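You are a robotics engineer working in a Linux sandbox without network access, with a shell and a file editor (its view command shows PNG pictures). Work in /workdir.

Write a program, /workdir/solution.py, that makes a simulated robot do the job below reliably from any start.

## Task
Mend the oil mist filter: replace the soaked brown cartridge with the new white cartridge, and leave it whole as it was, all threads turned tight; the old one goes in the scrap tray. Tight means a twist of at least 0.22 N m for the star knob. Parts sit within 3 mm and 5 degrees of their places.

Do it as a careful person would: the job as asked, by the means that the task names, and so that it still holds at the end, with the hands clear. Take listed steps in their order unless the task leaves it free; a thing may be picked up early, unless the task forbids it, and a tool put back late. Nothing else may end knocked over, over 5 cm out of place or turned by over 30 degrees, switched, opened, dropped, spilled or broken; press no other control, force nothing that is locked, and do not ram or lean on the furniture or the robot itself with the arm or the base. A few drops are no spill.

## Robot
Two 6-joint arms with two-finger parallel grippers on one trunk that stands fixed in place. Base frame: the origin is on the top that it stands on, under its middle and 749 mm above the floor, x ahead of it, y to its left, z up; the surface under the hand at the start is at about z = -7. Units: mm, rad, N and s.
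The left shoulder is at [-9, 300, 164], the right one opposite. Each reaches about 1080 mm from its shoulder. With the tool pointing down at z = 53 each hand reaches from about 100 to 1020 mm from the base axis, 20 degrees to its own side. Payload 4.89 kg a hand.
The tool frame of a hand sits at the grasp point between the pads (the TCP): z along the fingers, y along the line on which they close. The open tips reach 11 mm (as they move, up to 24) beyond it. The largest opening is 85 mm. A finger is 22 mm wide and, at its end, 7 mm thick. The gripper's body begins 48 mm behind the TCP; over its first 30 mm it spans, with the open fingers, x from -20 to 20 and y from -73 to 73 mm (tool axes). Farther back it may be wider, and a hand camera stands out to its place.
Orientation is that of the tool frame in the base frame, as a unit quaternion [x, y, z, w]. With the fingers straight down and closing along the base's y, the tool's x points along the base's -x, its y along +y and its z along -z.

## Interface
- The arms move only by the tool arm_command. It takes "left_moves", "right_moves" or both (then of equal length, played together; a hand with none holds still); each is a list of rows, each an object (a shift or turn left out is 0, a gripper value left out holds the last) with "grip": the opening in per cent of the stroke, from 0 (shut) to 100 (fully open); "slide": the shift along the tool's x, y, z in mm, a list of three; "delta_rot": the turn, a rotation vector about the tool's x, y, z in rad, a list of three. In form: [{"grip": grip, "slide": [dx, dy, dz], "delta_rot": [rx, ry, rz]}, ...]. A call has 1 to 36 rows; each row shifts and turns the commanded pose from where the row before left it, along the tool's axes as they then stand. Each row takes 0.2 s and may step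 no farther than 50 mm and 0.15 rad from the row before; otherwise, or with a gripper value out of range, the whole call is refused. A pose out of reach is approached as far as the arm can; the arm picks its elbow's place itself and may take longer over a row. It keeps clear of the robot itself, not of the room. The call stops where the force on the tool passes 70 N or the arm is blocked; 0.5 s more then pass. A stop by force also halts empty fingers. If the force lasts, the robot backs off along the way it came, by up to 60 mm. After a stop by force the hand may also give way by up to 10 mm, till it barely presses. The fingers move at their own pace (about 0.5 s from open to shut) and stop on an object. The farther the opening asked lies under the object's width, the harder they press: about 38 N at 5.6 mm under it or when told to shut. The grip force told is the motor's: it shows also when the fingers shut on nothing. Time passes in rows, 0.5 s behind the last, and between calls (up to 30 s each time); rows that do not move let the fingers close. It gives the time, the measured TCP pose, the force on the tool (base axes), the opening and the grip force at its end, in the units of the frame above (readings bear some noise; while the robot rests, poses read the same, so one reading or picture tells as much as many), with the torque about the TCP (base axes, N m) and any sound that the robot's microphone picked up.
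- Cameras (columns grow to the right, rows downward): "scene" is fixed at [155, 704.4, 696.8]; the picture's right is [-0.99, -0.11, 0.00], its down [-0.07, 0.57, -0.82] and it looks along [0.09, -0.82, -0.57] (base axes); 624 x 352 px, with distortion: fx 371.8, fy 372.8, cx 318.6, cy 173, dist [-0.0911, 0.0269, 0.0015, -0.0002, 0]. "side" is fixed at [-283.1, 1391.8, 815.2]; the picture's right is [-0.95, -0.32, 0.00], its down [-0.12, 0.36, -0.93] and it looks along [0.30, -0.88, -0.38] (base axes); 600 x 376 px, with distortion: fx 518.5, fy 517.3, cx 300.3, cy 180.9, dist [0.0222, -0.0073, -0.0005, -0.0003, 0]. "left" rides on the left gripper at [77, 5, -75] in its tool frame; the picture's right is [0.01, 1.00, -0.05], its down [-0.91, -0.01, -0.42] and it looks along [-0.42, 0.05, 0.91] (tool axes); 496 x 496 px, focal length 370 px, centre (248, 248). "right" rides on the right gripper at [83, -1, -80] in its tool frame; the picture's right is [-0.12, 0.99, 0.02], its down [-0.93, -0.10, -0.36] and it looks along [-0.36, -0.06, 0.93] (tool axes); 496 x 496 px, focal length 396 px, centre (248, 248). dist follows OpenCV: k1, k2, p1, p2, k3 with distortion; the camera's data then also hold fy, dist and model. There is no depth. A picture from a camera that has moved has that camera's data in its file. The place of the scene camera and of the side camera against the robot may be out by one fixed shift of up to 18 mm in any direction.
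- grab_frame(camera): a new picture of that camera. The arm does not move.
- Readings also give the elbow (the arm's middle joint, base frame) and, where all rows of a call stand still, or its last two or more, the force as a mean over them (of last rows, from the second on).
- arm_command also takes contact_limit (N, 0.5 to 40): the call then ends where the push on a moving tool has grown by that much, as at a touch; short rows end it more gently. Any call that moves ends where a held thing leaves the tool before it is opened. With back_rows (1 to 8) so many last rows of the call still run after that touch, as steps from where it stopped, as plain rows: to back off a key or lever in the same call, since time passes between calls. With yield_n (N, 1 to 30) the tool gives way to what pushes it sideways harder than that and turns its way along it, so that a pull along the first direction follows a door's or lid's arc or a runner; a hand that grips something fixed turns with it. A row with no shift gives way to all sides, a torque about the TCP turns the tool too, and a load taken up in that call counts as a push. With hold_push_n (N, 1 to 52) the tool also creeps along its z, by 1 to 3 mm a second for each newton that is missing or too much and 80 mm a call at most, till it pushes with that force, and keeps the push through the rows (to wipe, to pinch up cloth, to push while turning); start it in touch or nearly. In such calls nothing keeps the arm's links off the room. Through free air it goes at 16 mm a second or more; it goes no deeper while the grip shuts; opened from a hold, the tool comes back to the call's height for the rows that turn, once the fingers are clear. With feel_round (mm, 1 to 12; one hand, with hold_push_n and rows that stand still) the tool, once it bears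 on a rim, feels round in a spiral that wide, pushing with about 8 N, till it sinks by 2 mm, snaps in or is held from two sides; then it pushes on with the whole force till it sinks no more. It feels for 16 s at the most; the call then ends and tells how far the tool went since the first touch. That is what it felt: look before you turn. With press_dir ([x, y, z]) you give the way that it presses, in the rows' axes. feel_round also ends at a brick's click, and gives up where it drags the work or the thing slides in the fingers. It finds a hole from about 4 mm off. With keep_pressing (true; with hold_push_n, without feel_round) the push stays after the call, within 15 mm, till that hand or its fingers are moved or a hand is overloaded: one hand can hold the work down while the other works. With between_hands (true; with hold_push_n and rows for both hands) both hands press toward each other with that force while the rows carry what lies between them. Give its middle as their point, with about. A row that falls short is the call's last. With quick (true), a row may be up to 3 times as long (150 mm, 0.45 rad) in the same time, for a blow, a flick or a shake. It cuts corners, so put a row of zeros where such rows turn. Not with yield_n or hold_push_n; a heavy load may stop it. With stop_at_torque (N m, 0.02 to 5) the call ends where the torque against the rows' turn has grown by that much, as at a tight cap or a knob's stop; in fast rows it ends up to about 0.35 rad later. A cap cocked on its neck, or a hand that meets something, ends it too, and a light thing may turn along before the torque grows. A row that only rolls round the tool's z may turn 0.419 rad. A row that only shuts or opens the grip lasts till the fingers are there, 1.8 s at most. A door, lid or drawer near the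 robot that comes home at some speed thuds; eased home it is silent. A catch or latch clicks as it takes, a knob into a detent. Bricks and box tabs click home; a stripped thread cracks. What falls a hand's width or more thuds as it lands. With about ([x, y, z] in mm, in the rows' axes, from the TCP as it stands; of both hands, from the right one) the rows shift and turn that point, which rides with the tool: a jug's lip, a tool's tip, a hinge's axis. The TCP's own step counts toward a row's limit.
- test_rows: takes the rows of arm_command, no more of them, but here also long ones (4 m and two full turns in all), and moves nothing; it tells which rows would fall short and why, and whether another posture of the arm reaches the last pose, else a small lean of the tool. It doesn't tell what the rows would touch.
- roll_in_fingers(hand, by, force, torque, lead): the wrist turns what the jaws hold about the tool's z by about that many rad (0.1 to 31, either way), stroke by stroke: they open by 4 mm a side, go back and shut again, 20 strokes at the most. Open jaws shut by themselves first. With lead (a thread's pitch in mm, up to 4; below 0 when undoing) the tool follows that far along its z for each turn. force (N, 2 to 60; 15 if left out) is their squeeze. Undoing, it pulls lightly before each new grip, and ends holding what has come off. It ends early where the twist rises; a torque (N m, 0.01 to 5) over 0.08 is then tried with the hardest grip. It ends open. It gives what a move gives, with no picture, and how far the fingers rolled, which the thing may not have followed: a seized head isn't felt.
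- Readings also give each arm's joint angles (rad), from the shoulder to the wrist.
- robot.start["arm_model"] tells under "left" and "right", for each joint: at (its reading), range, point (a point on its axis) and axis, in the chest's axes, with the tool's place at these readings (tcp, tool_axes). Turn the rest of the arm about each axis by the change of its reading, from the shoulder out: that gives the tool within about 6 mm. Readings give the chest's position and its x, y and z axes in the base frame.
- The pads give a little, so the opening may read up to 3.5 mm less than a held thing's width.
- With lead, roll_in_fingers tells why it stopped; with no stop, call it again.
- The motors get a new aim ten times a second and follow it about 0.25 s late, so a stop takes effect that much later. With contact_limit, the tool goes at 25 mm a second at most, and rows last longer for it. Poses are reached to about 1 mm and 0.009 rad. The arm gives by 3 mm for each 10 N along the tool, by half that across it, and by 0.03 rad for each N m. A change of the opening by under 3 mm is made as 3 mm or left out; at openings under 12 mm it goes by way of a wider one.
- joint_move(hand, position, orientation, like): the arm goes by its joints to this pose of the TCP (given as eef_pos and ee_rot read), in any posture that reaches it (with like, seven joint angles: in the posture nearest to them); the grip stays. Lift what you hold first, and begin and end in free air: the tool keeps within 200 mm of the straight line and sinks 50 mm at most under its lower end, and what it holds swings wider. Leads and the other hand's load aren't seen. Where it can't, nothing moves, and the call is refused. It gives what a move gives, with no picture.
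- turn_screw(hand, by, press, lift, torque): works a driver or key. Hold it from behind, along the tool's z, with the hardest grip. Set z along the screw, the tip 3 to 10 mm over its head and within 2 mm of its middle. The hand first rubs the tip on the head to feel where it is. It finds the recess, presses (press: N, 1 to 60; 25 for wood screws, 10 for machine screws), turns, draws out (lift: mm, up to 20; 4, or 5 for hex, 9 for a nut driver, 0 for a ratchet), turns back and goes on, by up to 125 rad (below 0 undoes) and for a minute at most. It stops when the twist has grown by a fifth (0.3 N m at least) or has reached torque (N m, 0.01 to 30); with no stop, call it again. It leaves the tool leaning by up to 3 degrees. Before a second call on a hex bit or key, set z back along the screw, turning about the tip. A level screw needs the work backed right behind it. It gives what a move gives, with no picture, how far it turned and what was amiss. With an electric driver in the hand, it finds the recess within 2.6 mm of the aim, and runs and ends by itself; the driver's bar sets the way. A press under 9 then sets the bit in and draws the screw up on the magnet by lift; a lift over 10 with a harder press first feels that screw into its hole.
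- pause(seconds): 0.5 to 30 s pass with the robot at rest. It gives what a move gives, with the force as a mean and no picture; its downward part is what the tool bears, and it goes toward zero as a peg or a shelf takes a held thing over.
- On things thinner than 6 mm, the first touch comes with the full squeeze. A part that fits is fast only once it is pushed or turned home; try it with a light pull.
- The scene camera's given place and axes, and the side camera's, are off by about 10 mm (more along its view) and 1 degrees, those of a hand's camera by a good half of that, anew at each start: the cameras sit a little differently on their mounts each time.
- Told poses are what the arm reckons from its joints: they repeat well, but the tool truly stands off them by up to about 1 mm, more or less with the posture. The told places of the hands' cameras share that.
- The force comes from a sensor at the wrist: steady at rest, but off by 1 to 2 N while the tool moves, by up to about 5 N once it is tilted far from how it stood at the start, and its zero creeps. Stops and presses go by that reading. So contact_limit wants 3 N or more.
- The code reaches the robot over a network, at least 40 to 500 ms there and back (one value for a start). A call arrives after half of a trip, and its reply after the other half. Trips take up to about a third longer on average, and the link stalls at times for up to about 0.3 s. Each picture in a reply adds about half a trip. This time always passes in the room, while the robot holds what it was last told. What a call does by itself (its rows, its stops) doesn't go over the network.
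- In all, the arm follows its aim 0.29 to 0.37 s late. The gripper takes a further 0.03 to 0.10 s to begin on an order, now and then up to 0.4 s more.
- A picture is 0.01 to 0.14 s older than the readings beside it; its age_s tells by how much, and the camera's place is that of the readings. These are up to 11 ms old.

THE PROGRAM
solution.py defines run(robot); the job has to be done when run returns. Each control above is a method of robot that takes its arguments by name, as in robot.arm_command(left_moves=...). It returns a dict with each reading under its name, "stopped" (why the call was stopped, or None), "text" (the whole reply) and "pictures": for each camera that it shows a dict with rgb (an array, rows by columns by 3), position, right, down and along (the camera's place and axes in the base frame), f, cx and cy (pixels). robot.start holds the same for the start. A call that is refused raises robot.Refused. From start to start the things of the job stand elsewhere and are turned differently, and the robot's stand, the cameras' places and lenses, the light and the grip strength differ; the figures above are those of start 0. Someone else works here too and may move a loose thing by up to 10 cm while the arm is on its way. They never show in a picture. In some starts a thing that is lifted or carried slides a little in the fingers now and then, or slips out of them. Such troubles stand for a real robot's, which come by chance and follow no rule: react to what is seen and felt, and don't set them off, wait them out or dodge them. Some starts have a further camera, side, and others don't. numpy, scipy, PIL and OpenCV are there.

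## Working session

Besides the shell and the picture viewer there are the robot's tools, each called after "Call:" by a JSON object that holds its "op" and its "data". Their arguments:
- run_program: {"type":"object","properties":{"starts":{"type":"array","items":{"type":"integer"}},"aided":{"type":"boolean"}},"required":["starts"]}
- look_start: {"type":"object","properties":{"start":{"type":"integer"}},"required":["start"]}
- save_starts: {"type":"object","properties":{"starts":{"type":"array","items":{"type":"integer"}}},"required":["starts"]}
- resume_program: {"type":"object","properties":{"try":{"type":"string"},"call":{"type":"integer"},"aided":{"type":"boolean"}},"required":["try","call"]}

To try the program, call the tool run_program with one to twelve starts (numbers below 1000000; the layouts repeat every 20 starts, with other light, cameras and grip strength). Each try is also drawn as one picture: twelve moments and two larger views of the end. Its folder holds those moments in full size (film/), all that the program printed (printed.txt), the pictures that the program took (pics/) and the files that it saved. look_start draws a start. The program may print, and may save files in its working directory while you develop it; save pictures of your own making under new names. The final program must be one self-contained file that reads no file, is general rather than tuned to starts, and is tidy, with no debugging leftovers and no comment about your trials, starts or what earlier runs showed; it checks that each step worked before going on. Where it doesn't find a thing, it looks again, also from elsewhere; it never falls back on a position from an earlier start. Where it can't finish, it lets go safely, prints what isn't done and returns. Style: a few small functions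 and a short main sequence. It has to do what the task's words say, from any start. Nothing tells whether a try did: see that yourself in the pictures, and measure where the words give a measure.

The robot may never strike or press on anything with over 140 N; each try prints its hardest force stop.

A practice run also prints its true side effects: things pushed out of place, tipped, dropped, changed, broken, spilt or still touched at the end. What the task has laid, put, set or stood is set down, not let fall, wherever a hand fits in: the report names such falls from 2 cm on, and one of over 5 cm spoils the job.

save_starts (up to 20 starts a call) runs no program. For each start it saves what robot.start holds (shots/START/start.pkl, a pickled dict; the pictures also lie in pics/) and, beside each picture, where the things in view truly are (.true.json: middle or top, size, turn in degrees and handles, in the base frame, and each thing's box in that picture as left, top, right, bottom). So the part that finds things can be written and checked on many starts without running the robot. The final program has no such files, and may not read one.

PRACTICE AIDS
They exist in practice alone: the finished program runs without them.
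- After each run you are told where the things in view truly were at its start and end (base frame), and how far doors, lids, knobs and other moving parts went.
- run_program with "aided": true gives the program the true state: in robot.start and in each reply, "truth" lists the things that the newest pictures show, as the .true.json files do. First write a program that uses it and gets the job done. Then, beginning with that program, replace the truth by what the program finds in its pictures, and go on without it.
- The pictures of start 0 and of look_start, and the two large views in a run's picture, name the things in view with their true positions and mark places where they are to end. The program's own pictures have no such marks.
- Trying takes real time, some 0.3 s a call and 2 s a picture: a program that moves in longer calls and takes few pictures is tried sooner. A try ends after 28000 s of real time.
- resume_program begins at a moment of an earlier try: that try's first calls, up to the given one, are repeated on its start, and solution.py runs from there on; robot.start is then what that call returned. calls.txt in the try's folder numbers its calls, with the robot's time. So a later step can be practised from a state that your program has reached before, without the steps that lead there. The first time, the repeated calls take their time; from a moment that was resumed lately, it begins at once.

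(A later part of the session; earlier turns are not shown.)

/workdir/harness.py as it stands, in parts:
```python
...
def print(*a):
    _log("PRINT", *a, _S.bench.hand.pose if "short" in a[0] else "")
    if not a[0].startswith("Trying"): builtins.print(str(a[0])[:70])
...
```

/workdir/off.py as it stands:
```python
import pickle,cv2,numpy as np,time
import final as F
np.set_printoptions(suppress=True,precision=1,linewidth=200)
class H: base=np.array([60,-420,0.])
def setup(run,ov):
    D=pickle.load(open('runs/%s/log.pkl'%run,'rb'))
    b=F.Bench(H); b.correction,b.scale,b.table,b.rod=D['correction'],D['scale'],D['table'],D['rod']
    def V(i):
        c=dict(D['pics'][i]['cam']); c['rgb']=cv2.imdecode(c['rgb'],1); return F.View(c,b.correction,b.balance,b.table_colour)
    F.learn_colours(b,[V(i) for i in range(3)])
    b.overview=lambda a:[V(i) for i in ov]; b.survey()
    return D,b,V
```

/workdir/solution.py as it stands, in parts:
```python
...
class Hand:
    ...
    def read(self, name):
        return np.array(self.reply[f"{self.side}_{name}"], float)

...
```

```bash
cd /workdir; cat /tmp/a.txt /tmp/b.txt | cut -c1-170; ps aux | grep c4.py | head; cat c4.py; nproc
```

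```text
022_10 new  [ 300 -113   84] 0  | 0.68 e1 t0 | 0.28 e384 t96[303 267  32]
022_10 reta [ 300 -113  128] 0  | 0.53 e1 t0 | 0.31 e365 t93[332 233  18]
022_10 hood [ 285 -111  128] 22  | 0.54 e3 t26 | 0.24 e365 t173[290 245  47]
022_10 star [ 300 -113  181] 0  | 0.70 e1 t2 | 0.14 e189 t80[ 416 -131   33]
022_11 star [194   7   7] 0  | 0.69 e3 t5 | 0.18 e428 t84[ 341 -394   22]
022_11 reta [271 -23   4] 0  | 0.70 e4 t3 | 0.14 e192 t7[210 159  11]
022_11 old  [149 242  32] 0  | 0.64 e4 t2 | 0.12 e331 t83[362 -10  25]
022_11 old  [176 221  32] 0  | 0.75 e3 t2 | 0.11 e297 t83[361 -10  26]
022_14 reta [369 -26   1] 0  | 0.65 e5 t0 | 0.21 e643 t120[ 578 -633    9]
022_14 hood [-68 177  29] 90  | 0.30 e17 t95 | 0.28 e390 t172[318 127  46]
022_15 old  [205 252  34] 0  | 0.73 e7 t2 | 0.12 e218 t37[147  42  45]
022_15 old  [234 253  34] 0  | 0.78 e8 t2 | 0.11 e198 t89[100 106  23]
022_15 new  [291 -96  83] 0  | 0.74 e3 t0 | 0.29 e371 t94[257 267  19]
022_15 reta [ 301 -256    5] 0  | 0.65 e3 t2 | 0.32 e532 t82[291 275  16]
022_15 hood [456 232  32] 90  | 0.41 e3 t90 | 0.27 e197 t97[260 218  44]
022_15 hood [398  75  32] 90  | 0.26 e199 t97[260 218  44] | 0.28 e375 t173[ 455 -294   48]
022_16 star [242 -93  10] 0  | 0.80 e1 t3 | 0.12 e318 t172[ 546 -184   22]
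022_16 reta [ 475 -178    7] 0  | 0.64 e2 t1 | 0.25 e342 t7[272  97   8]
022_16 hood [ 348 -110  123] 1  | 0.63 e2 t1 | 0.29 e198 t94[ 513 -185   44]
022_18 reta [ 203 -185    4] 0  | 0.67 e1 t1 | 0.14 e370 t81[218 183  31]
022_18 reta [ 204 -168    4] 0  | 0.67 e1 t0 | 0.16 e420 t100[329 232  17]
022_18 hood [198 105  34] 90  | 0.46 e3 t90 | 0.22 e131 t178[278 207  51]
022_23 star [ 211 -220    9] 180  | 0.61 e1 t179 | 0.15 e240 t83[ 450 -213   27]
022_23 reta [ 386 -613    6] 0  | 0.39 e2 t1 | 0.19 e761 t106[136 105  28]
026_12 hood [328 -98 122] 2  | 0.67 e2 t2 | 0.21 e557 t93[ 587 -585   49]
026_12 reta [330 -99 140] 0  | 0.56 e2 t2 | 0.14 e401 t122[275 284  34]
026_12 reta [331  54   5] 0  | 0.67 e3 t1 | 0.28 e187 t85[321 240  19]
026_12 hood [332 -98 122] 3  | 0.69 e2 t3 | 0.27 e310 t97[270 196  49]
026_13 reta [ 293 -171  122] 0  | 0.56 e4 t6 | 0.18 e329 t96[375 135  34]
026_13 old  [335 184  31] 0  | 0.76 e7 t1 | 0.13 e302 t84[134 408  16]
026_13 new  [256 -19  18] 90  | 0.57 e3 t85 | 0.23 e244 t94[332 212  16]
026_13 new  [162 -59  18] 90  | 0.66 e1 t83 | 0.23 e321 t94[332 212  17]
026_13 reta [ 305 -300    2] 0  | 0.59 e5 t4 | 0.27 e537 t119[351 234  27]
026_14 star [ 102 -185    4] 180  | 0.55 e4 t180 | 0.16 e342 t83[ 399 -353   23]
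026_14 hood [ 251 -107  122] 22  | 0.55 e1 t26 | 0.21 e587 t92[ 562 -597   36]
026_14 hood [ 239 -117  106] 2  | 0.60 e3 t1 | 0.28 e265 t172[317 129  45]
026_14 star [ 240 -116  175] 0  | 0.77 e2 t1 | 0.13 e321 t83[ 389 -353   20]
026_18 hood [ -91 -154   34] 89  | 0.22 e793 t97[ 544 -627   34] | 0.15 e223 t177[  27 -340   62]
026_23 hood [ 345 -304   56] 0  | 0.63 e4 t2 | 0.19 e695 t97[107 348  37]
026_23 reta [ 135 -128    6] 0  | 0.65 e3 t0 | 0.28 e276 t4[190 142   3]
026_27 hood [326 -87 119] 23  | 0.63 e4 t26 | 0.31 e564 t83[ 622 -560   44]
026_27 reta [ 211 -196    2] 0  | 0.44 e3 t2 | 0.28 e669 t126[628 327  11]
026_27 reta [ 174 -175    2] 0  | 0.53 e4 t3 | 0.22 e667 t53[618 322  18]
026_27 old  [287 136  31] 0  | 0.82 e6 t1 | 0.22 e228 t56[422 -47  29]
026_27 old  [290 140  31] 0  | 0.80 e6 t1 | 0.15 e236 t102[387 -73  58]
026_27 new  [378  54  18] 90  | 0.59 e4 t90 | 0.16 e164 t83[255 161  31]
026_37 star [ 383 -174   15] 43  | 0.31 e10 t7 | 0.11 e142 t7[ 524 -160   19]
026_37 hood [351 -87 125] 23  | 0.60 e7 t24 | 0.17 e436 t89[  12 -344   28]
026_37 new  [269 -69  27] 97  | 0.65 e9 t86 | 0.35 e223 t55[397 112  31]
026_37 reta [360 -76 125] 0  | 0.49 e7 t2 | 0.39 e199 t104[417  94  38]
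026_37 hood [360 -77 105] 0  | 0.58 e8 t0 | 0.29 e509 t83[ 590 -525   35]
026_5 star [ 270 -138  178] 0  | 0.70 e1 t2 | 0.12 e222 t83[ 424 -180   25]
026_5 reta [ 147 -162    3] 0  | 0.60 e1 t1 | 0.18 e402 t95[327 197  15]
026_5 reta [ 147 -161    3] 0  | 0.58 e2 t1 | 0.26 e381 t84[320 177  24]
026_5 old  [293 191  24] 90  | 0.38 e3 t91 | 0.22 e327 t93[ 178 -115   19]
027_40 hood [186 178  55] 141  | 0.25 e30 t175 | 0.20 e513 t97[694 113  50]
027_41 reta [300 114   9] 0  | 0.67 e4 t4 | 0.14 e111 t7[293 224   9]
027_41 reta [300 114   9] 0  | 0.66 e4 t4 | 0.14 e111 t7[293 224  10]
027_41 old  [253 266  40] 0  | 0.77 e6 t1 | 0.18 e191 t48[222  77  40]
027_41 reta [306  71   9] 0  | 0.68 e2 t0 | 0.39 e183 t96[308 254  19]
027_41 hood [ 164 -115   59] 0  | 0.67 e3 t1 | 0.29 e378 t96[269 247  45]
027_42 star [277  68   3] 180  | 0.48 e2 t178 | 0.13 e211 t84[454 -44  23]
027_42 hood [ 413 -221   52] 0  | 0.58 e1 t1 | 0.26 e401 t86[ 654 -541   38]
027_42 hood [ 406 -280   52] 0  | 0.58 e1 t1 | 0.23 e323 t95[ 552 -567   41]
027_42 new  [295 -78  88] 0  | 0.67 e1 t0 | 0.27 e316 t87[103 163  17]
027_42 new  [295 -80  88] 0  | 0.67 e1 t0 | 0.26 e318 t86[103 163  17]
027_43 star [ 305 -297    9] 180  | 0.59 e2 t180 | 0.15 e169 t83[ 450 -213   27]
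027_43 hood [ 249 -220   56] 0  | 0.60 e1 t0 | 0.23 e510 t96[ 517 -653   46]
027_43 hood [ 290 -210   56] 0  | 0.65 e1 t1 | 0.23 e504 t95[ 522 -656   39]
027_43 reta [ 332 -206    6] 0  | 0.50 e1 t1 | 0.24 e439 t108[106 169  29]
027_43 reta [ 336 -211    6] 0  | 0.49 e1 t1 | 0.18 e385 t83[209 152  19]
027_43 reta [ 394 -362    6] 0  | 0.59 e1 t2 | 0.33 e581 t84[208 187  18]
027_43 star [ 344 -233    9] 180  | 0.51 e1 t178 | 0.15 e110 t83[ 450 -213   27]
027_44 star [ 247 -120  171] 0  | 0.70 e3 t3 | 0.21 e336 t85[ 386 -384   19]
027_44 reta [ 248 -120  119] 0  | 0.58 e3 t1 | 0.19 e442 t107[252 308  10]
027_44 reta [ 247 -121  119] 0  | 0.56 e3 t2 | 0.13 e315 t67[252 174   9]
027_44 old  [280 239  29] 0  | 0.59 e6 t0 | 0.11 e427 t83[691 125  27]
027_44 star [366  34   3] 0  | 0.56 e6 t6 | 0.14 e418 t84[ 385 -383   19]
027_45 star [331   6   6] 0  | 0.61 e2 t4 | 0.13 e212 t83[ 424 -183   23]
027_45 reta [284 -13   3] 0  | 0.65 e2 t3 | 0.12 e168 t108[280 152  31]
027_45 old  [281 226  33] 0  | 0.76 e3 t1 | 0.07 e387 t92[ 277 -104  234]
027_45 old  [281 226  33] 0  | 0.76 e3 t1 | 0.11 e205 t45[234  27  48]
027_45 hood [ 175 -345   31] 90  | 0.46 e3 t90 | 0.23 e303 t7[ 432 -188   51]
027_46 reta [ 274 -158  132] 0  | 0.53 e2 t1 | 0.13 e322 t4[287 136   4]
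027_46 reta [ 214 -168   14] 0  | 0.43 e4 t4 | 0.25 e406 t6[280 232  14]
027_48 reta [108 231   0] 180  | 0.64 e1 t177 | 0.19 e319 t103[394  90  12]
027_48 old  [341 116  32] 0  | 0.76 e1 t0 | 0.11 e301 t99[ 268 -139  174]
027_48 new  [ 248 -208   27] 0  | 0.81 e1 t1 | 0.37 e374 t44[362 147  32]
027_48 star [264 -74 188] 0  | 0.66 e1 t1 | 0.11 e298 t83[ 444 -242   21]
027_49 star [ 133 -113   10] 180  | 0.41 e3 t173 | 0.16 e410 t83[ 483 -323   31]
027_49 reta [250  21   7] 0  | 0.64 e3 t1 | 0.13 e116 t6[365  14  10]
027_49 reta [229  55   7] 0  | 0.65 e3 t0 | 0.15 e216 t89[443  33  21]
027_49 new  [ 317 -147   95] 0  | 0.84 e2 t0 | 0.24 e286 t90[422 109  23]
agent     7947  0.0  0.0   4320  2636 ?        S    15:50   0:00 grep c4.py
# every drop on record: does the overview search put a guess near the part?
import sys,glob,re,numpy as np,final as F,time
from off import setup
from c1 import surveys
N={F.KNOB:"star knob",F.HOOD:"filter hood",F.RETAINER:"brass retainer",F.OLD:"soaked brown cartridge",F.NEW:"white cartridge"}
for d in sorted(sum([glob.glob('runs/%s*'%a) for a in sys.argv[1:]],[])):
    ev=[(int(l.split()[0]),p) for l in open(d+'/log.txt') for p in N if 'Trying the '+p.name in l and ('drop' in l or 'slipped' in l)]
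    if not ev: continue
    D,b,V=setup(d[5:],(0,1,2)); S=surveys(D); b.first_views=[V(i) for i in S[0]]
    for call,p in ev:
        pass
        s=next((s for s in S if D['pics'][min(s)]['call']>call),None)
        if s is None: continue
        b.overview=lambda a:[V(i) for i in s]; vs=b.survey(); TT=D['pics'][max(s)]['T']; T=TT[N[p]]
        b.poses={q:F.Pose(np.array(TT[N[q]]['centre'])+[0,0,35],F.UP) for q in (F.OLD,F.NEW) if q is not p}
        tried=[];o=''
        for _ in range(2):
            sc,pose=F.Finder(b,p,vs,tried).anywhere(); tried.append(pose); e=np.linalg.norm(pose.at(b.scale*F.lowest(p,0)/2)-T['centre']); o+=' | %.2f e%.0f t%.0f'%(sc,e,np.degrees(pose.tilt))+(str(np.int32(pose.at(b.scale*F.lowest(p,0)/2))) if e>30 else '')
        print(d[5:].replace('start',''),p.name[:4],np.int32(T['centre']),T['tilt'],o,flush=True)
2
```

```bash
cd /workdir; sed -n 1060,1100p final.py; tail -22 final.py; cp final.py final_v5.py; cp final.py solution.py; python -m pyflakes solution.py; awk 'length>120' solution.py | wc -l; pkill -f c4.py
```

```text
        swing_aside(Hand(robot, "left"))
        calibrate(bench)
        find(bench, NEW)
        while to_do:
            bring(bench, *to_do[0][1:])
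            to_do.pop(0)
        print("The filter is mended and the old cartridge is in the tray.")
    except (Mishap, robot.Refused) as trouble:
        print(f"Stopped: {trouble}. Not done: {'; '.join(step[0] for step in to_do)}.")
        with suppress(Mishap, robot.Refused):
            free_hand(bench)
         ("put the old cartridge in the tray", OLD, discard, is_in_tray),
         ("fit the new cartridge", NEW, mount, is_seated),
         ("refit the retainer", RETAINER, mount, is_seated),
         ("refit the hood", HOOD, mount, is_seated),
         ("screw the knob tight", KNOB, screw_on, is_screwed_down),
         ("see that the old cartridge is still in the tray", OLD, discard, is_in_tray))


def run(robot):
    bench, to_do = Bench(Hand(robot, "right")), list(STEPS)
    try:
        swing_aside(Hand(robot, "left"))
        calibrate(bench)
        find(bench, NEW)
        while to_do:
            bring(bench, *to_do[0][1:])
            to_do.pop(0)
        print("The filter is mended and the old cartridge is in the tray.")
    except (Mishap, robot.Refused) as trouble:
        print(f"Stopped: {trouble}. Not done: {'; '.join(step[0] for step in to_do)}.")
        with suppress(Mishap, robot.Refused):
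            free_hand(bench)
0
python3.13: No module named pyflakes
```

Call:
{"op": "run_program", "data": {"starts": [50,62,63,64,65,66,67,68,69,70,71,72]}}

```text
start 50: the program ran to its end; ended at 923 s after 497 calls; force stops 0; side effects: none; picture: runs/029_start50/film.png
truly, at the start (base frame, mm): white cartridge middle [328.0, 23.0, 28.0], turned -112.0 degrees; brass retainer middle [300.0, -113.0, 128.0], turned -90.0 degrees; filter hood middle [300.0, -113.0, 106.0], turned -90.0 degrees; star knob middle [300.0, -113.0, 175.0], turned 131.0 degrees; soaked brown cartridge middle [300.0, -113.0, 84.0], turned -90.0 degrees; mist scrap top [275.0, 242.0, -3.0], turned -96.0 degrees; leaflet middle [483.0, -14.0, 116.0], turned -92.0 degrees
truly, at the end (base frame, mm): white cartridge middle [300.0, -112.0, 84.0], turned -158.0 degrees; brass retainer middle [300.0, -113.0, 128.0], turned -95.0 degrees; filter hood middle [300.0, -113.0, 106.0], turned -69.0 degrees; star knob middle [300.0, -113.0, 174.0], turned 92.0 degrees; soaked brown cartridge middle [275.0, 243.0, 32.0], turned -131.0 degrees; mist scrap top [275.0, 242.0, -3.0], turned -96.0 degrees; scrap tray middle [275.0, 242.0, 8.0], turned -96.0 degrees; leaflet middle [483.0, -14.0, 116.0], turned -92.0 degrees
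Trying the hood again: it slipped from the fingers
The filter is mended and the old cartridge is in the tray.

start 62: the program ran to its end; ended at 960 s after 442 calls; force stops 0; side effects: none; picture: runs/029_start62/film.png
truly, at the start (base frame, mm): white cartridge middle [302.0, -229.0, 28.0], turned -166.0 degrees; brass retainer middle [295.0, -79.0, 136.0], turned -60.0 degrees; filter hood middle [295.0, -79.0, 112.0], turned -60.0 degrees; star knob middle [295.0, -79.0, 189.0], turned 128.0 degrees; soaked brown cartridge middle [295.0, -79.0, 88.0], turned -60.0 degrees; mist scrap top [110.0, 208.0, -6.0], turned -75.0 degrees; leaflet middle [448.0, 95.0, 115.0], turned -61.0 degrees
truly, at the end (base frame, mm): white cartridge middle [295.0, -79.0, 88.0], turned -177.0 degrees; brass retainer middle [295.0, -78.0, 136.0], turned -95.0 degrees; filter hood middle [294.0, -79.0, 112.0], turned -95.0 degrees; star knob middle [295.0, -79.0, 187.0], turned -42.0 degrees; soaked brown cartridge middle [109.0, 209.0, 32.0], turned -23.0 degrees; mist scrap top [110.0, 208.0, -6.0], turned -75.0 degrees; scrap tray middle [110.0, 208.0, 5.0], turned -75.0 degrees; leaflet middle [448.0, 95.0, 115.0], turned -61.0 degrees
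The filter is mended and the old cartridge is in the tray.

start 63: the program ran to its end; ended at 894 s after 443 calls; force stops 0; side effects: none; picture: runs/029_start63/film.png
truly, at the start (base frame, mm): white cartridge middle [273.0, 50.0, 33.0], turned -49.0 degrees; brass retainer middle [256.0, -78.0, 138.0], turned -82.0 degrees; filter hood middle [256.0, -78.0, 115.0], turned -82.0 degrees; star knob middle [256.0, -78.0, 188.0], turned -129.0 degrees; soaked brown cartridge middle [256.0, -78.0, 92.0], turned -82.0 degrees; mist scrap top [150.0, 187.0, 1.0], turned 92.0 degrees; leaflet middle [473.0, -71.0, 124.0], turned -74.0 degrees
truly, at the end (base frame, mm): white cartridge middle [256.0, -78.0, 92.0], turned 164.0 degrees; brass retainer middle [256.0, -77.0, 138.0], turned 73.0 degrees; filter hood middle [256.0, -78.0, 115.0], turned -117.0 degrees; star knob middle [256.0, -78.0, 187.0], turned 58.0 degrees; soaked brown cartridge middle [145.0, 188.0, 37.0], turned -53.0 degrees; mist scrap top [150.0, 187.0, 1.0], turned 92.0 degrees; scrap tray middle [150.0, 187.0, 11.0], turned 92.0 degrees; leaflet middle [473.0, -71.0, 124.0], turned -74.0 degrees
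The filter is mended and the old cartridge is in the tray.

start 64: the program ran to its end; ended at 974 s after 459 calls; force stops 0; side effects: none; picture: runs/029_start64/film.png
truly, at the start (base frame, mm): white cartridge middle [251.0, 8.0, 25.0], turned -66.0 degrees; brass retainer middle [247.0, -120.0, 119.0], turned -102.0 degrees; filter hood middle [247.0, -120.0, 98.0], turned -102.0 degrees; star knob middle [247.0, -120.0, 163.0], turned -102.0 degrees; soaked brown cartridge middle [247.0, -120.0, 77.0], turned -102.0 degrees; mist scrap top [278.0, 239.0, -4.0], turned -89.0 degrees; leaflet middle [473.0, -254.0, 126.0], turned -100.0 degrees; scrap tray middle [278.0, 239.0, 6.0], turned -89.0 degrees
truly, at the end (base frame, mm): white cartridge middle [248.0, -120.0, 77.0], turned -79.0 degrees; brass retainer middle [247.0, -120.0, 119.0], turned -84.0 degrees; filter hood middle [247.0, -120.0, 98.0], turned 173.0 degrees; star knob middle [247.0, -120.0, 163.0], turned 9.0 degrees; soaked brown cartridge middle [278.0, 242.0, 29.0], turned -94.0 degrees; mist scrap top [278.0, 239.0, -4.0], turned -89.0 degrees; scrap tray middle [278.0, 239.0, 6.0], turned -89.0 degrees
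The filter is mended and the old cartridge is in the tray.

start 65: the program ran to its end; ended at 1021 s after 578 calls; force stops 0; side effects: none; picture: runs/029_start65/film.png
truly, at the start (base frame, mm): white cartridge middle [229.0, 57.0, 28.0], turned -31.0 degrees; brass retainer middle [270.0, -138.0, 125.0], turned -96.0 degrees; filter hood middle [270.0, -138.0, 104.0], turned -96.0 degrees; star knob middle [270.0, -138.0, 171.0], turned -105.0 degrees; soaked brown cartridge middle [270.0, -138.0, 82.0], turned -96.0 degrees; mist scrap top [277.0, 229.0, -1.0], turned -97.0 degrees; leaflet middle [515.0, -89.0, 120.0], turned -106.0 degrees
truly, at the end (base frame, mm): white cartridge middle [269.0, -138.0, 82.0], turned 72.0 degrees; brass retainer middle [270.0, -138.0, 125.0], turned -135.0 degrees; filter hood middle [270.0, -138.0, 104.0], turned -102.0 degrees; star knob middle [270.0, -138.0, 170.0], turned -44.0 degrees; soaked brown cartridge middle [276.0, 230.0, 33.0], turned -67.0 degrees; mist scrap top [277.0, 229.0, -1.0], turned -97.0 degrees; scrap tray middle [277.0, 229.0, 10.0], turned -97.0 degrees; leaflet middle [515.0, -89.0, 120.0], turned -106.0 degrees
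Trying the retainer again: it slipped from the fingers
Trying the old cartridge again: it slipped from the fingers
Trying the new cartridge again: it is no longer where it was
The filter is mended and the old cartridge is in the tray.

start 66: the program ran to its end; ended at 1026 s after 482 calls; force stops 0; side effects: none; picture: runs/029_start66/film.png
truly, at the start (base frame, mm): white cartridge middle [269.0, 29.0, 32.0], turned 30.0 degrees; brass retainer middle [274.0, -158.0, 132.0], turned -101.0 degrees; filter hood middle [274.0, -158.0, 110.0], turned -101.0 degrees; star knob middle [274.0, -158.0, 179.0], turned -101.0 degrees; soaked brown cartridge middle [274.0, -158.0, 88.0], turned -101.0 degrees; mist scrap top [322.0, 188.0, 1.0], turned -86.0 degrees; leaflet middle [533.0, -149.0, 122.0], turned -106.0 degrees
truly, at the end (base frame, mm): white cartridge middle [274.0, -158.0, 88.0], turned -9.0 degrees; brass retainer middle [274.0, -157.0, 132.0], turned 174.0 degrees; filter hood middle [274.0, -158.0, 110.0], turned -115.0 degrees; star knob middle [274.0, -158.0, 179.0], turned -16.0 degrees; soaked brown cartridge middle [327.0, 191.0, 36.0], turned -56.0 degrees; mist scrap top [322.0, 188.0, 1.0], turned -86.0 degrees; scrap tray middle [322.0, 188.0, 12.0], turned -86.0 degrees; leaflet middle [533.0, -149.0, 122.0], turned -106.0 degrees
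Trying the retainer again: it slipped from the fingers
The filter is mended and the old cartridge is in the tray.

start 67: the program ran to its end; ended at 1109 s after 491 calls; force stops 0; side effects: none; picture: runs/029_start67/film.png
truly, at the start (base frame, mm): white cartridge middle [417.0, -78.0, 26.0], turned -3.0 degrees; brass retainer middle [324.0, -72.0, 120.0], turned -78.0 degrees; filter hood middle [324.0, -72.0, 99.0], turned -78.0 degrees; star knob middle [324.0, -72.0, 164.0], turned -78.0 degrees; soaked brown cartridge middle [324.0, -72.0, 79.0], turned -78.0 degrees; mist scrap top [290.0, 137.0, -2.0], turned 99.0 degrees; leaflet middle [570.0, -48.0, 131.0], turned -78.0 degrees; scrap tray middle [290.0, 137.0, 10.0], turned 99.0 degrees
truly, at the end (base frame, mm): white cartridge middle [325.0, -72.0, 79.0], turned -65.0 degrees; brass retainer middle [325.0, -72.0, 120.0], turned -78.0 degrees; filter hood middle [324.0, -73.0, 99.0], turned -86.0 degrees; star knob middle [324.0, -72.0, 164.0], turned -90.0 degrees; soaked brown cartridge middle [290.0, 140.0, 31.0], turned -58.0 degrees; mist scrap top [290.0, 137.0, -2.0], turned 99.0 degrees; scrap tray middle [290.0, 137.0, 10.0], turned 99.0 degrees; leaflet middle [570.0, -48.0, 131.0], turned -78.0 degrees
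Trying the new cartridge again: it is no longer where it was
The filter is mended and the old cartridge is in the tray.

start 68: the program ran to its end; ended at 1090 s after 535 calls; force stops 0; side effects: none; picture: runs/029_start68/film.png
truly, at the start (base frame, mm): white cartridge middle [244.0, -203.0, 27.0], turned -141.0 degrees; brass retainer middle [264.0, -74.0, 132.0], turned -98.0 degrees; filter hood middle [264.0, -74.0, 109.0], turned -98.0 degrees; star knob middle [264.0, -74.0, 181.0], turned -98.0 degrees; soaked brown cartridge middle [264.0, -74.0, 86.0], turned -98.0 degrees; mist scrap top [345.0, 118.0, -5.0], turned -78.0 degrees; leaflet middle [532.0, -114.0, 129.0], turned -98.0 degrees
truly, at the end (base frame, mm): white cartridge middle [264.0, -75.0, 86.0], turned -174.0 degrees; brass retainer middle [264.0, -74.0, 132.0], turned -120.0 degrees; filter hood middle [263.0, -74.0, 109.0], turned 176.0 degrees; star knob middle [264.0, -74.0, 181.0], turned -36.0 degrees; soaked brown cartridge middle [348.0, 120.0, 32.0], turned -140.0 degrees; mist scrap top [345.0, 118.0, -5.0], turned -78.0 degrees; scrap tray middle [345.0, 118.0, 7.0], turned -78.0 degrees; leaflet middle [532.0, -114.0, 129.0], turned -98.0 degrees
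Trying the retainer again: it slipped from the fingers
The filter is mended and the old cartridge is in the tray.

start 69: the program ran to its end; ended at 969 s after 461 calls; force stops 0; side effects: none; picture: runs/029_start69/film.png
truly, at the start (base frame, mm): white cartridge middle [165.0, -78.0, 35.0], turned -111.0 degrees; brass retainer middle [316.0, -147.0, 143.0], turned -103.0 degrees; filter hood middle [316.0, -147.0, 119.0], turned -103.0 degrees; star knob middle [316.0, -147.0, 196.0], turned -77.0 degrees; soaked brown cartridge middle [316.0, -147.0, 95.0], turned -103.0 degrees; mist scrap top [404.0, 68.0, 1.0], turned 23.0 degrees; leaflet middle [584.0, -189.0, 139.0], turned -102.0 degrees
truly, at the end (base frame, mm): white cartridge middle [317.0, -147.0, 95.0], turned -34.0 degrees; brass retainer middle [316.0, -147.0, 143.0], turned -68.0 degrees; filter hood middle [315.0, -147.0, 119.0], turned -143.0 degrees; star knob middle [316.0, -147.0, 193.0], turned -156.0 degrees; soaked brown cartridge middle [407.0, 69.0, 39.0], turned -69.0 degrees; mist scrap top [404.0, 68.0, 1.0], turned 23.0 degrees; scrap tray middle [404.0, 68.0, 12.0], turned 23.0 degrees; leaflet middle [584.0, -189.0, 139.0], turned -102.0 degrees
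The filter is mended and the old cartridge is in the tray.

start 70: the program ran to its end; ended at 1047 s after 554 calls; force stops 0; side effects: none; picture: runs/029_start70/film.png
truly, at the start (base frame, mm): white cartridge middle [328.0, 23.0, 28.0], turned -112.0 degrees; brass retainer middle [300.0, -113.0, 128.0], turned -90.0 degrees; filter hood middle [300.0, -113.0, 106.0], turned -90.0 degrees; star knob middle [300.0, -113.0, 175.0], turned 131.0 degrees; soaked brown cartridge middle [300.0, -113.0, 84.0], turned -90.0 degrees; mist scrap top [275.0, 242.0, -3.0], turned -96.0 degrees; leaflet middle [483.0, -14.0, 116.0], turned -92.0 degrees
truly, at the end (base frame, mm): white cartridge middle [300.0, -113.0, 84.0], turned 92.0 degrees; brass retainer middle [300.0, -113.0, 128.0], turned -123.0 degrees; filter hood middle [300.0, -113.0, 106.0], turned -88.0 degrees; star knob middle [300.0, -113.0, 174.0], turned 31.0 degrees; soaked brown cartridge middle [276.0, 249.0, 32.0], turned -95.0 degrees; scrap tray middle [275.0, 242.0, 8.0], turned -96.0 degrees; leaflet middle [483.0, -14.0, 116.0], turned -92.0 degrees
Trying the retainer again: it slipped from the fingers
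Trying the new cartridge again: it is no longer where it was
Trying the new cartridge again: it slipped from the fingers
The filter is mended and the old cartridge is in the tray.

start 71: the program ran to its end; ended at 1485 s after 1034 calls; force stops 0; side effects: none; picture: runs/029_start71/film.png
truly, at the start (base frame, mm): white cartridge middle [330.0, 32.0, 28.0], turned -55.0 degrees; brass retainer middle [194.0, -139.0, 122.0], turned -93.0 degrees; filter hood middle [194.0, -139.0, 102.0], turned -93.0 degrees; star knob middle [194.0, -139.0, 166.0], turned -93.0 degrees; soaked brown cartridge middle [194.0, -139.0, 81.0], turned -93.0 degrees; mist scrap top [175.0, 218.0, -1.0], turned -93.0 degrees; leaflet middle [423.0, -266.0, 129.0], turned -97.0 degrees
truly, at the end (base frame, mm): white cartridge middle [194.0, -139.0, 81.0], turned 26.0 degrees; brass retainer middle [195.0, -138.0, 122.0], turned -135.0 degrees; filter hood middle [194.0, -139.0, 102.0], turned -133.0 degrees; star knob middle [194.0, -139.0, 166.0], turned -23.0 degrees; soaked brown cartridge middle [173.0, 223.0, 32.0], turned -70.0 degrees; mist scrap top [175.0, 218.0, -1.0], turned -93.0 degrees; scrap tray middle [175.0, 218.0, 10.0], turned -93.0 degrees
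Trying the retainer again: it slipped from the fingers
Trying the hood again: it slipped from the fingers
Trying the star knob again: it slipped from the fingers
Trying the star knob again: the hand finds no way to reach the star knob or its place
Trying the star knob again: the hand finds no way to reach the star knob or its place
Trying the star knob again: the arm fell short of its aim
The filter is mended and the old cartridge is in the tray.

start 72: the program ran to its end; ended at 913 s after 464 calls; force stops 0; side effects: none; picture: runs/029_start72/film.png
truly, at the start (base frame, mm): white cartridge middle [220.0, 65.0, 33.0], turned 126.0 degrees; brass retainer middle [330.0, -99.0, 140.0], turned -84.0 degrees; filter hood middle [330.0, -99.0, 116.0], turned -84.0 degrees; star knob middle [330.0, -99.0, 191.0], turned -48.0 degrees; soaked brown cartridge middle [330.0, -99.0, 93.0], turned -84.0 degrees; mist scrap top [276.0, 222.0, 0.0], turned -94.0 degrees; leaflet middle [523.0, -7.0, 130.0], turned -89.0 degrees
truly, at the end (base frame, mm): white cartridge middle [330.0, -99.0, 93.0], turned -117.0 degrees; brass retainer middle [330.0, -99.0, 140.0], turned -80.0 degrees; filter hood middle [329.0, -98.0, 116.0], turned -84.0 degrees; star knob middle [330.0, -99.0, 190.0], turned -34.0 degrees; soaked brown cartridge middle [276.0, 225.0, 37.0], turned 151.0 degrees; scrap tray middle [276.0, 222.0, 11.0], turned -94.0 degrees; leaflet middle [523.0, -7.0, 130.0], turned -89.0 degrees
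The filter is mended and the old cartridge is in the tray.
```

```bash
cd /workdir; cmp final.py solution.py && echo same; ls runs/029_start71 runs/029_start71/film | head -40; for s in 50 62 63 64 65 66 67 68 69 70 71 72; do echo "== $s"; cat runs/029_start$s/printed.txt | cut -c1-200; done; tail -30 runs/029_start71/calls.txt | cut -c1-220
```

```text
same
runs/029_start71:
calls.txt
film
film.png
pics
printed.txt
solution.py

runs/029_start71/film:
00_0s.png
01_75s.png
02_116s.png
03_172s.png
04_247s.png
05_353s.png
06_494s.png
07_688s.png
08_947s.png
09_1111s.png
10_1298s.png
11_1485s.png
== 50
Trying the hood again: it slipped from the fingers
The filter is mended and the old cartridge is in the tray.
== 62
The filter is mended and the old cartridge is in the tray.
== 63
The filter is mended and the old cartridge is in the tray.
== 64
The filter is mended and the old cartridge is in the tray.
== 65
Trying the retainer again: it slipped from the fingers
Trying the old cartridge again: it slipped from the fingers
Trying the new cartridge again: it is no longer where it was
The filter is mended and the old cartridge is in the tray.
== 66
Trying the retainer again: it slipped from the fingers
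The filter is mended and the old cartridge is in the tray.
== 67
Trying the new cartridge again: it is no longer where it was
The filter is mended and the old cartridge is in the tray.
== 68
Trying the retainer again: it slipped from the fingers
The filter is mended and the old cartridge is in the tray.
== 69
The filter is mended and the old cartridge is in the tray.
== 70
Trying the retainer again: it slipped from the fingers
Trying the new cartridge again: it is no longer where it was
Trying the new cartridge again: it slipped from the fingers
The filter is mended and the old cartridge is in the tray.
== 71
Trying the retainer again: it slipped from the fingers
Trying the hood again: it slipped from the fingers
Trying the star knob again: it slipped from the fingers
Trying the star knob again: the hand finds no way to reach the star knob or its place
Trying the star knob again: the hand finds no way to reach the star knob or its place
Trying the star knob again: the arm fell short of its aim
The filter is mended and the old cartridge is in the tray.
== 72
The filter is mended and the old cartridge is in the tray.
1005 1448.4 s arm_command
1006 1449.4 s arm_command
1007 1450.3 s arm_command
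1008 1451.3 s arm_command
1009 1452.4 s arm_command
1010 1452.5 s test_rows
1011 1454.3 s arm_command
1012 1455.4 s arm_command
1013 1455.5 s test_rows
1014 1457.0 s arm_command
1015 1459.4 s arm_command
1016 1459.5 s grab_frame
1017 1461.7 s arm_command
1018 1461.8 s grab_frame
1019 1464.3 s arm_command
1020 1464.3 s grab_frame
1021 1464.7 s test_rows
1022 1468.0 s arm_command
1023 1469.1 s arm_command
1024 1469.2 s grab_frame
1025 1469.5 s test_rows
1026 1474.1 s arm_command
1027 1474.2 s grab_frame
1028 1475.1 s test_rows
1029 1478.9 s arm_command
1030 1480.1 s arm_command
1031 1480.2 s grab_frame
1032 1480.5 s test_rows
1033 1485.1 s arm_command
1034 1485.2 s grab_frame
```

View /workdir/runs/029_start71/film.png

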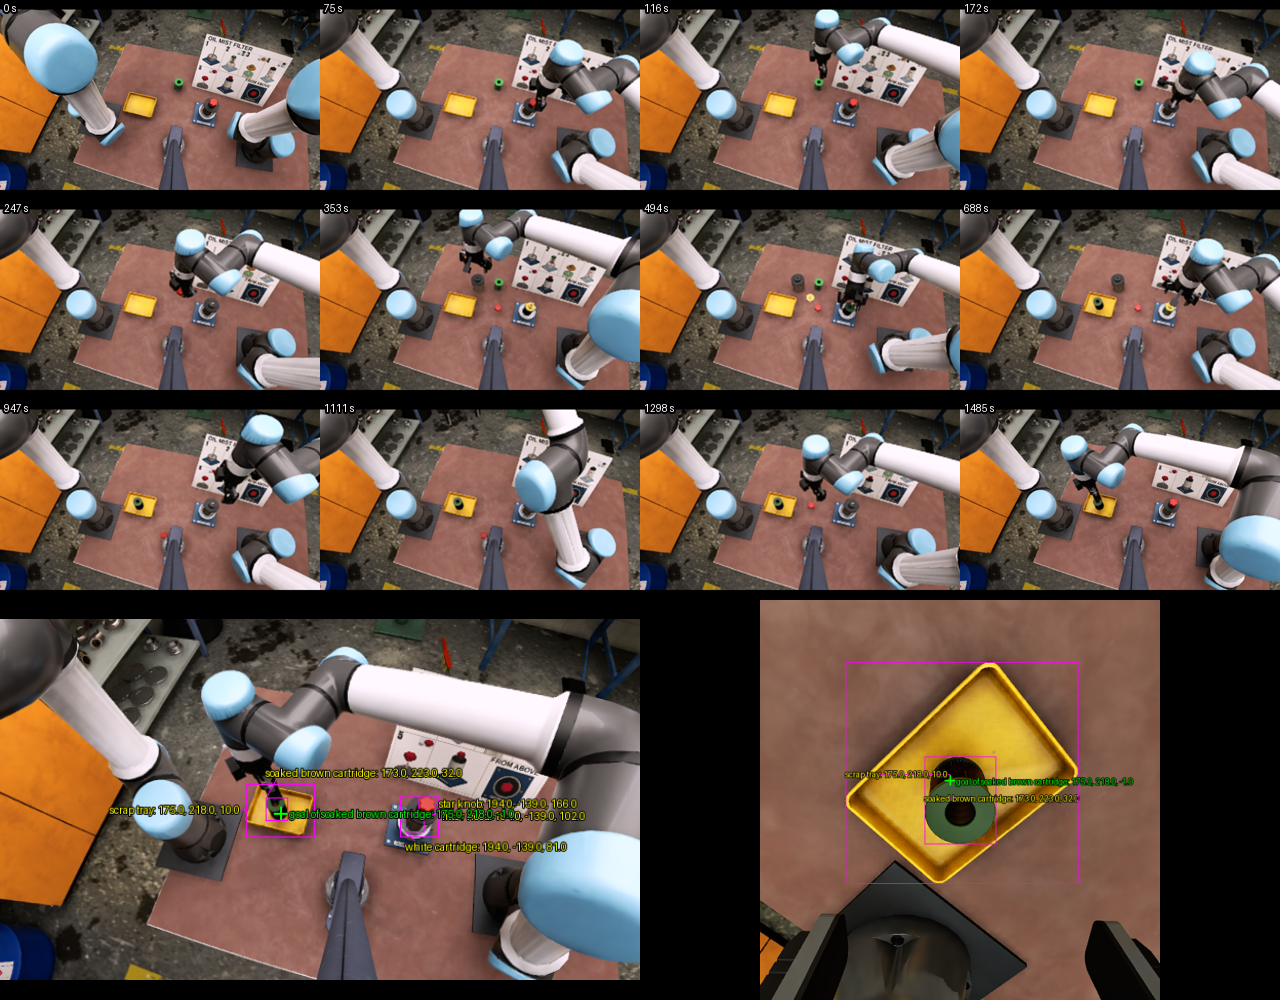

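```bash
cd /workdir; python - <<'E'
import glob
from PIL import Image, ImageDraw
S=[50,62,63,64,65,66,67,68,69,70,71,72]
W,H=520,293
M=Image.new('RGB',(3*W,4*H))
for i,s in enumerate(S):
    im=Image.open(sorted(glob.glob(f'runs/029_start{s}/film/*.png'))[-1]).convert('RGB').resize((W,H))
    ImageDraw.Draw(im).text((6,6),f'start {s}',fill=(255,255,0))
    M.paste(im,(i%3*W,i//3*H))
M.save('pics/ends_029.png')

import ast,re
src=open('solution.py').read(); t=ast.parse(src)
names=[n.name for n in ast.walk(t) if isinstance(n,(ast.FunctionDef,ast.ClassDef))]
names+=[a.asname or a.name for n in t.body if isinstance(n,(ast.Import,ast.ImportFrom)) for a in n.names]
names+=[x.id for n in t.body if isinstance(n,ast.Assign) for g in n.targets for x in ast.walk(g) if isinstance(x,ast.Name)]
print('unused:',[n for n in set(names) if len(re.findall(r'\b%s\b'%n,src))<2])
print('longest function:',max((n.end_lineno-n.lineno+1,n.name) for n in ast.walk(t) if isinstance(n,ast.FunctionDef)))
E
grep -nE "open\(|pickle|truth|imwrite|\.save|np\.load|sleep|TODO|debug" solution.py; grep -n "print(" solution.py; cmp solution.py runs/029_start72/solution.py && echo "solution.py is the version that ran"
```

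```text
unused: ['run']
longest function: (25, 'calibrate')
1040:            print(f"Trying the {part.name} again: {mishap}")
1066:        print("The filter is mended and the old cartridge is in the tray.")
1068:        print(f"Stopped: {trouble}. Not done: {'; '.join(step[0] for step in to_do)}.")
solution.py is the version that ran
```

View /workdir/pics/ends_029.png

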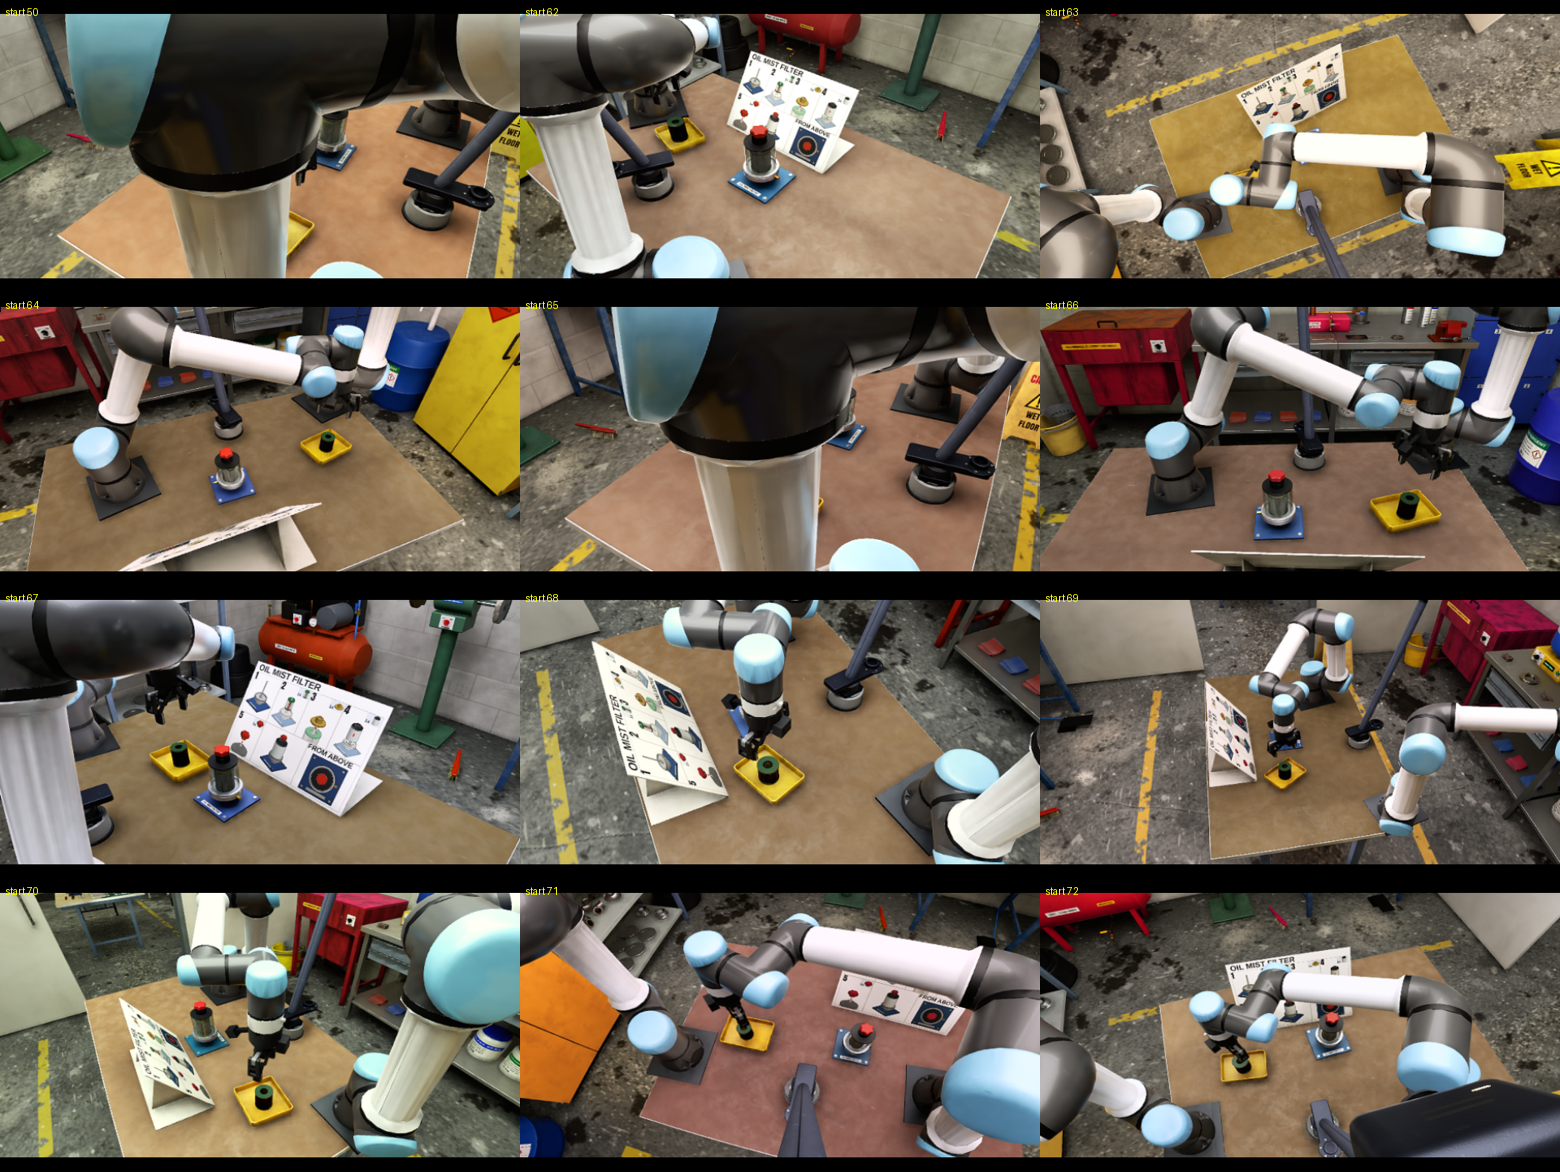

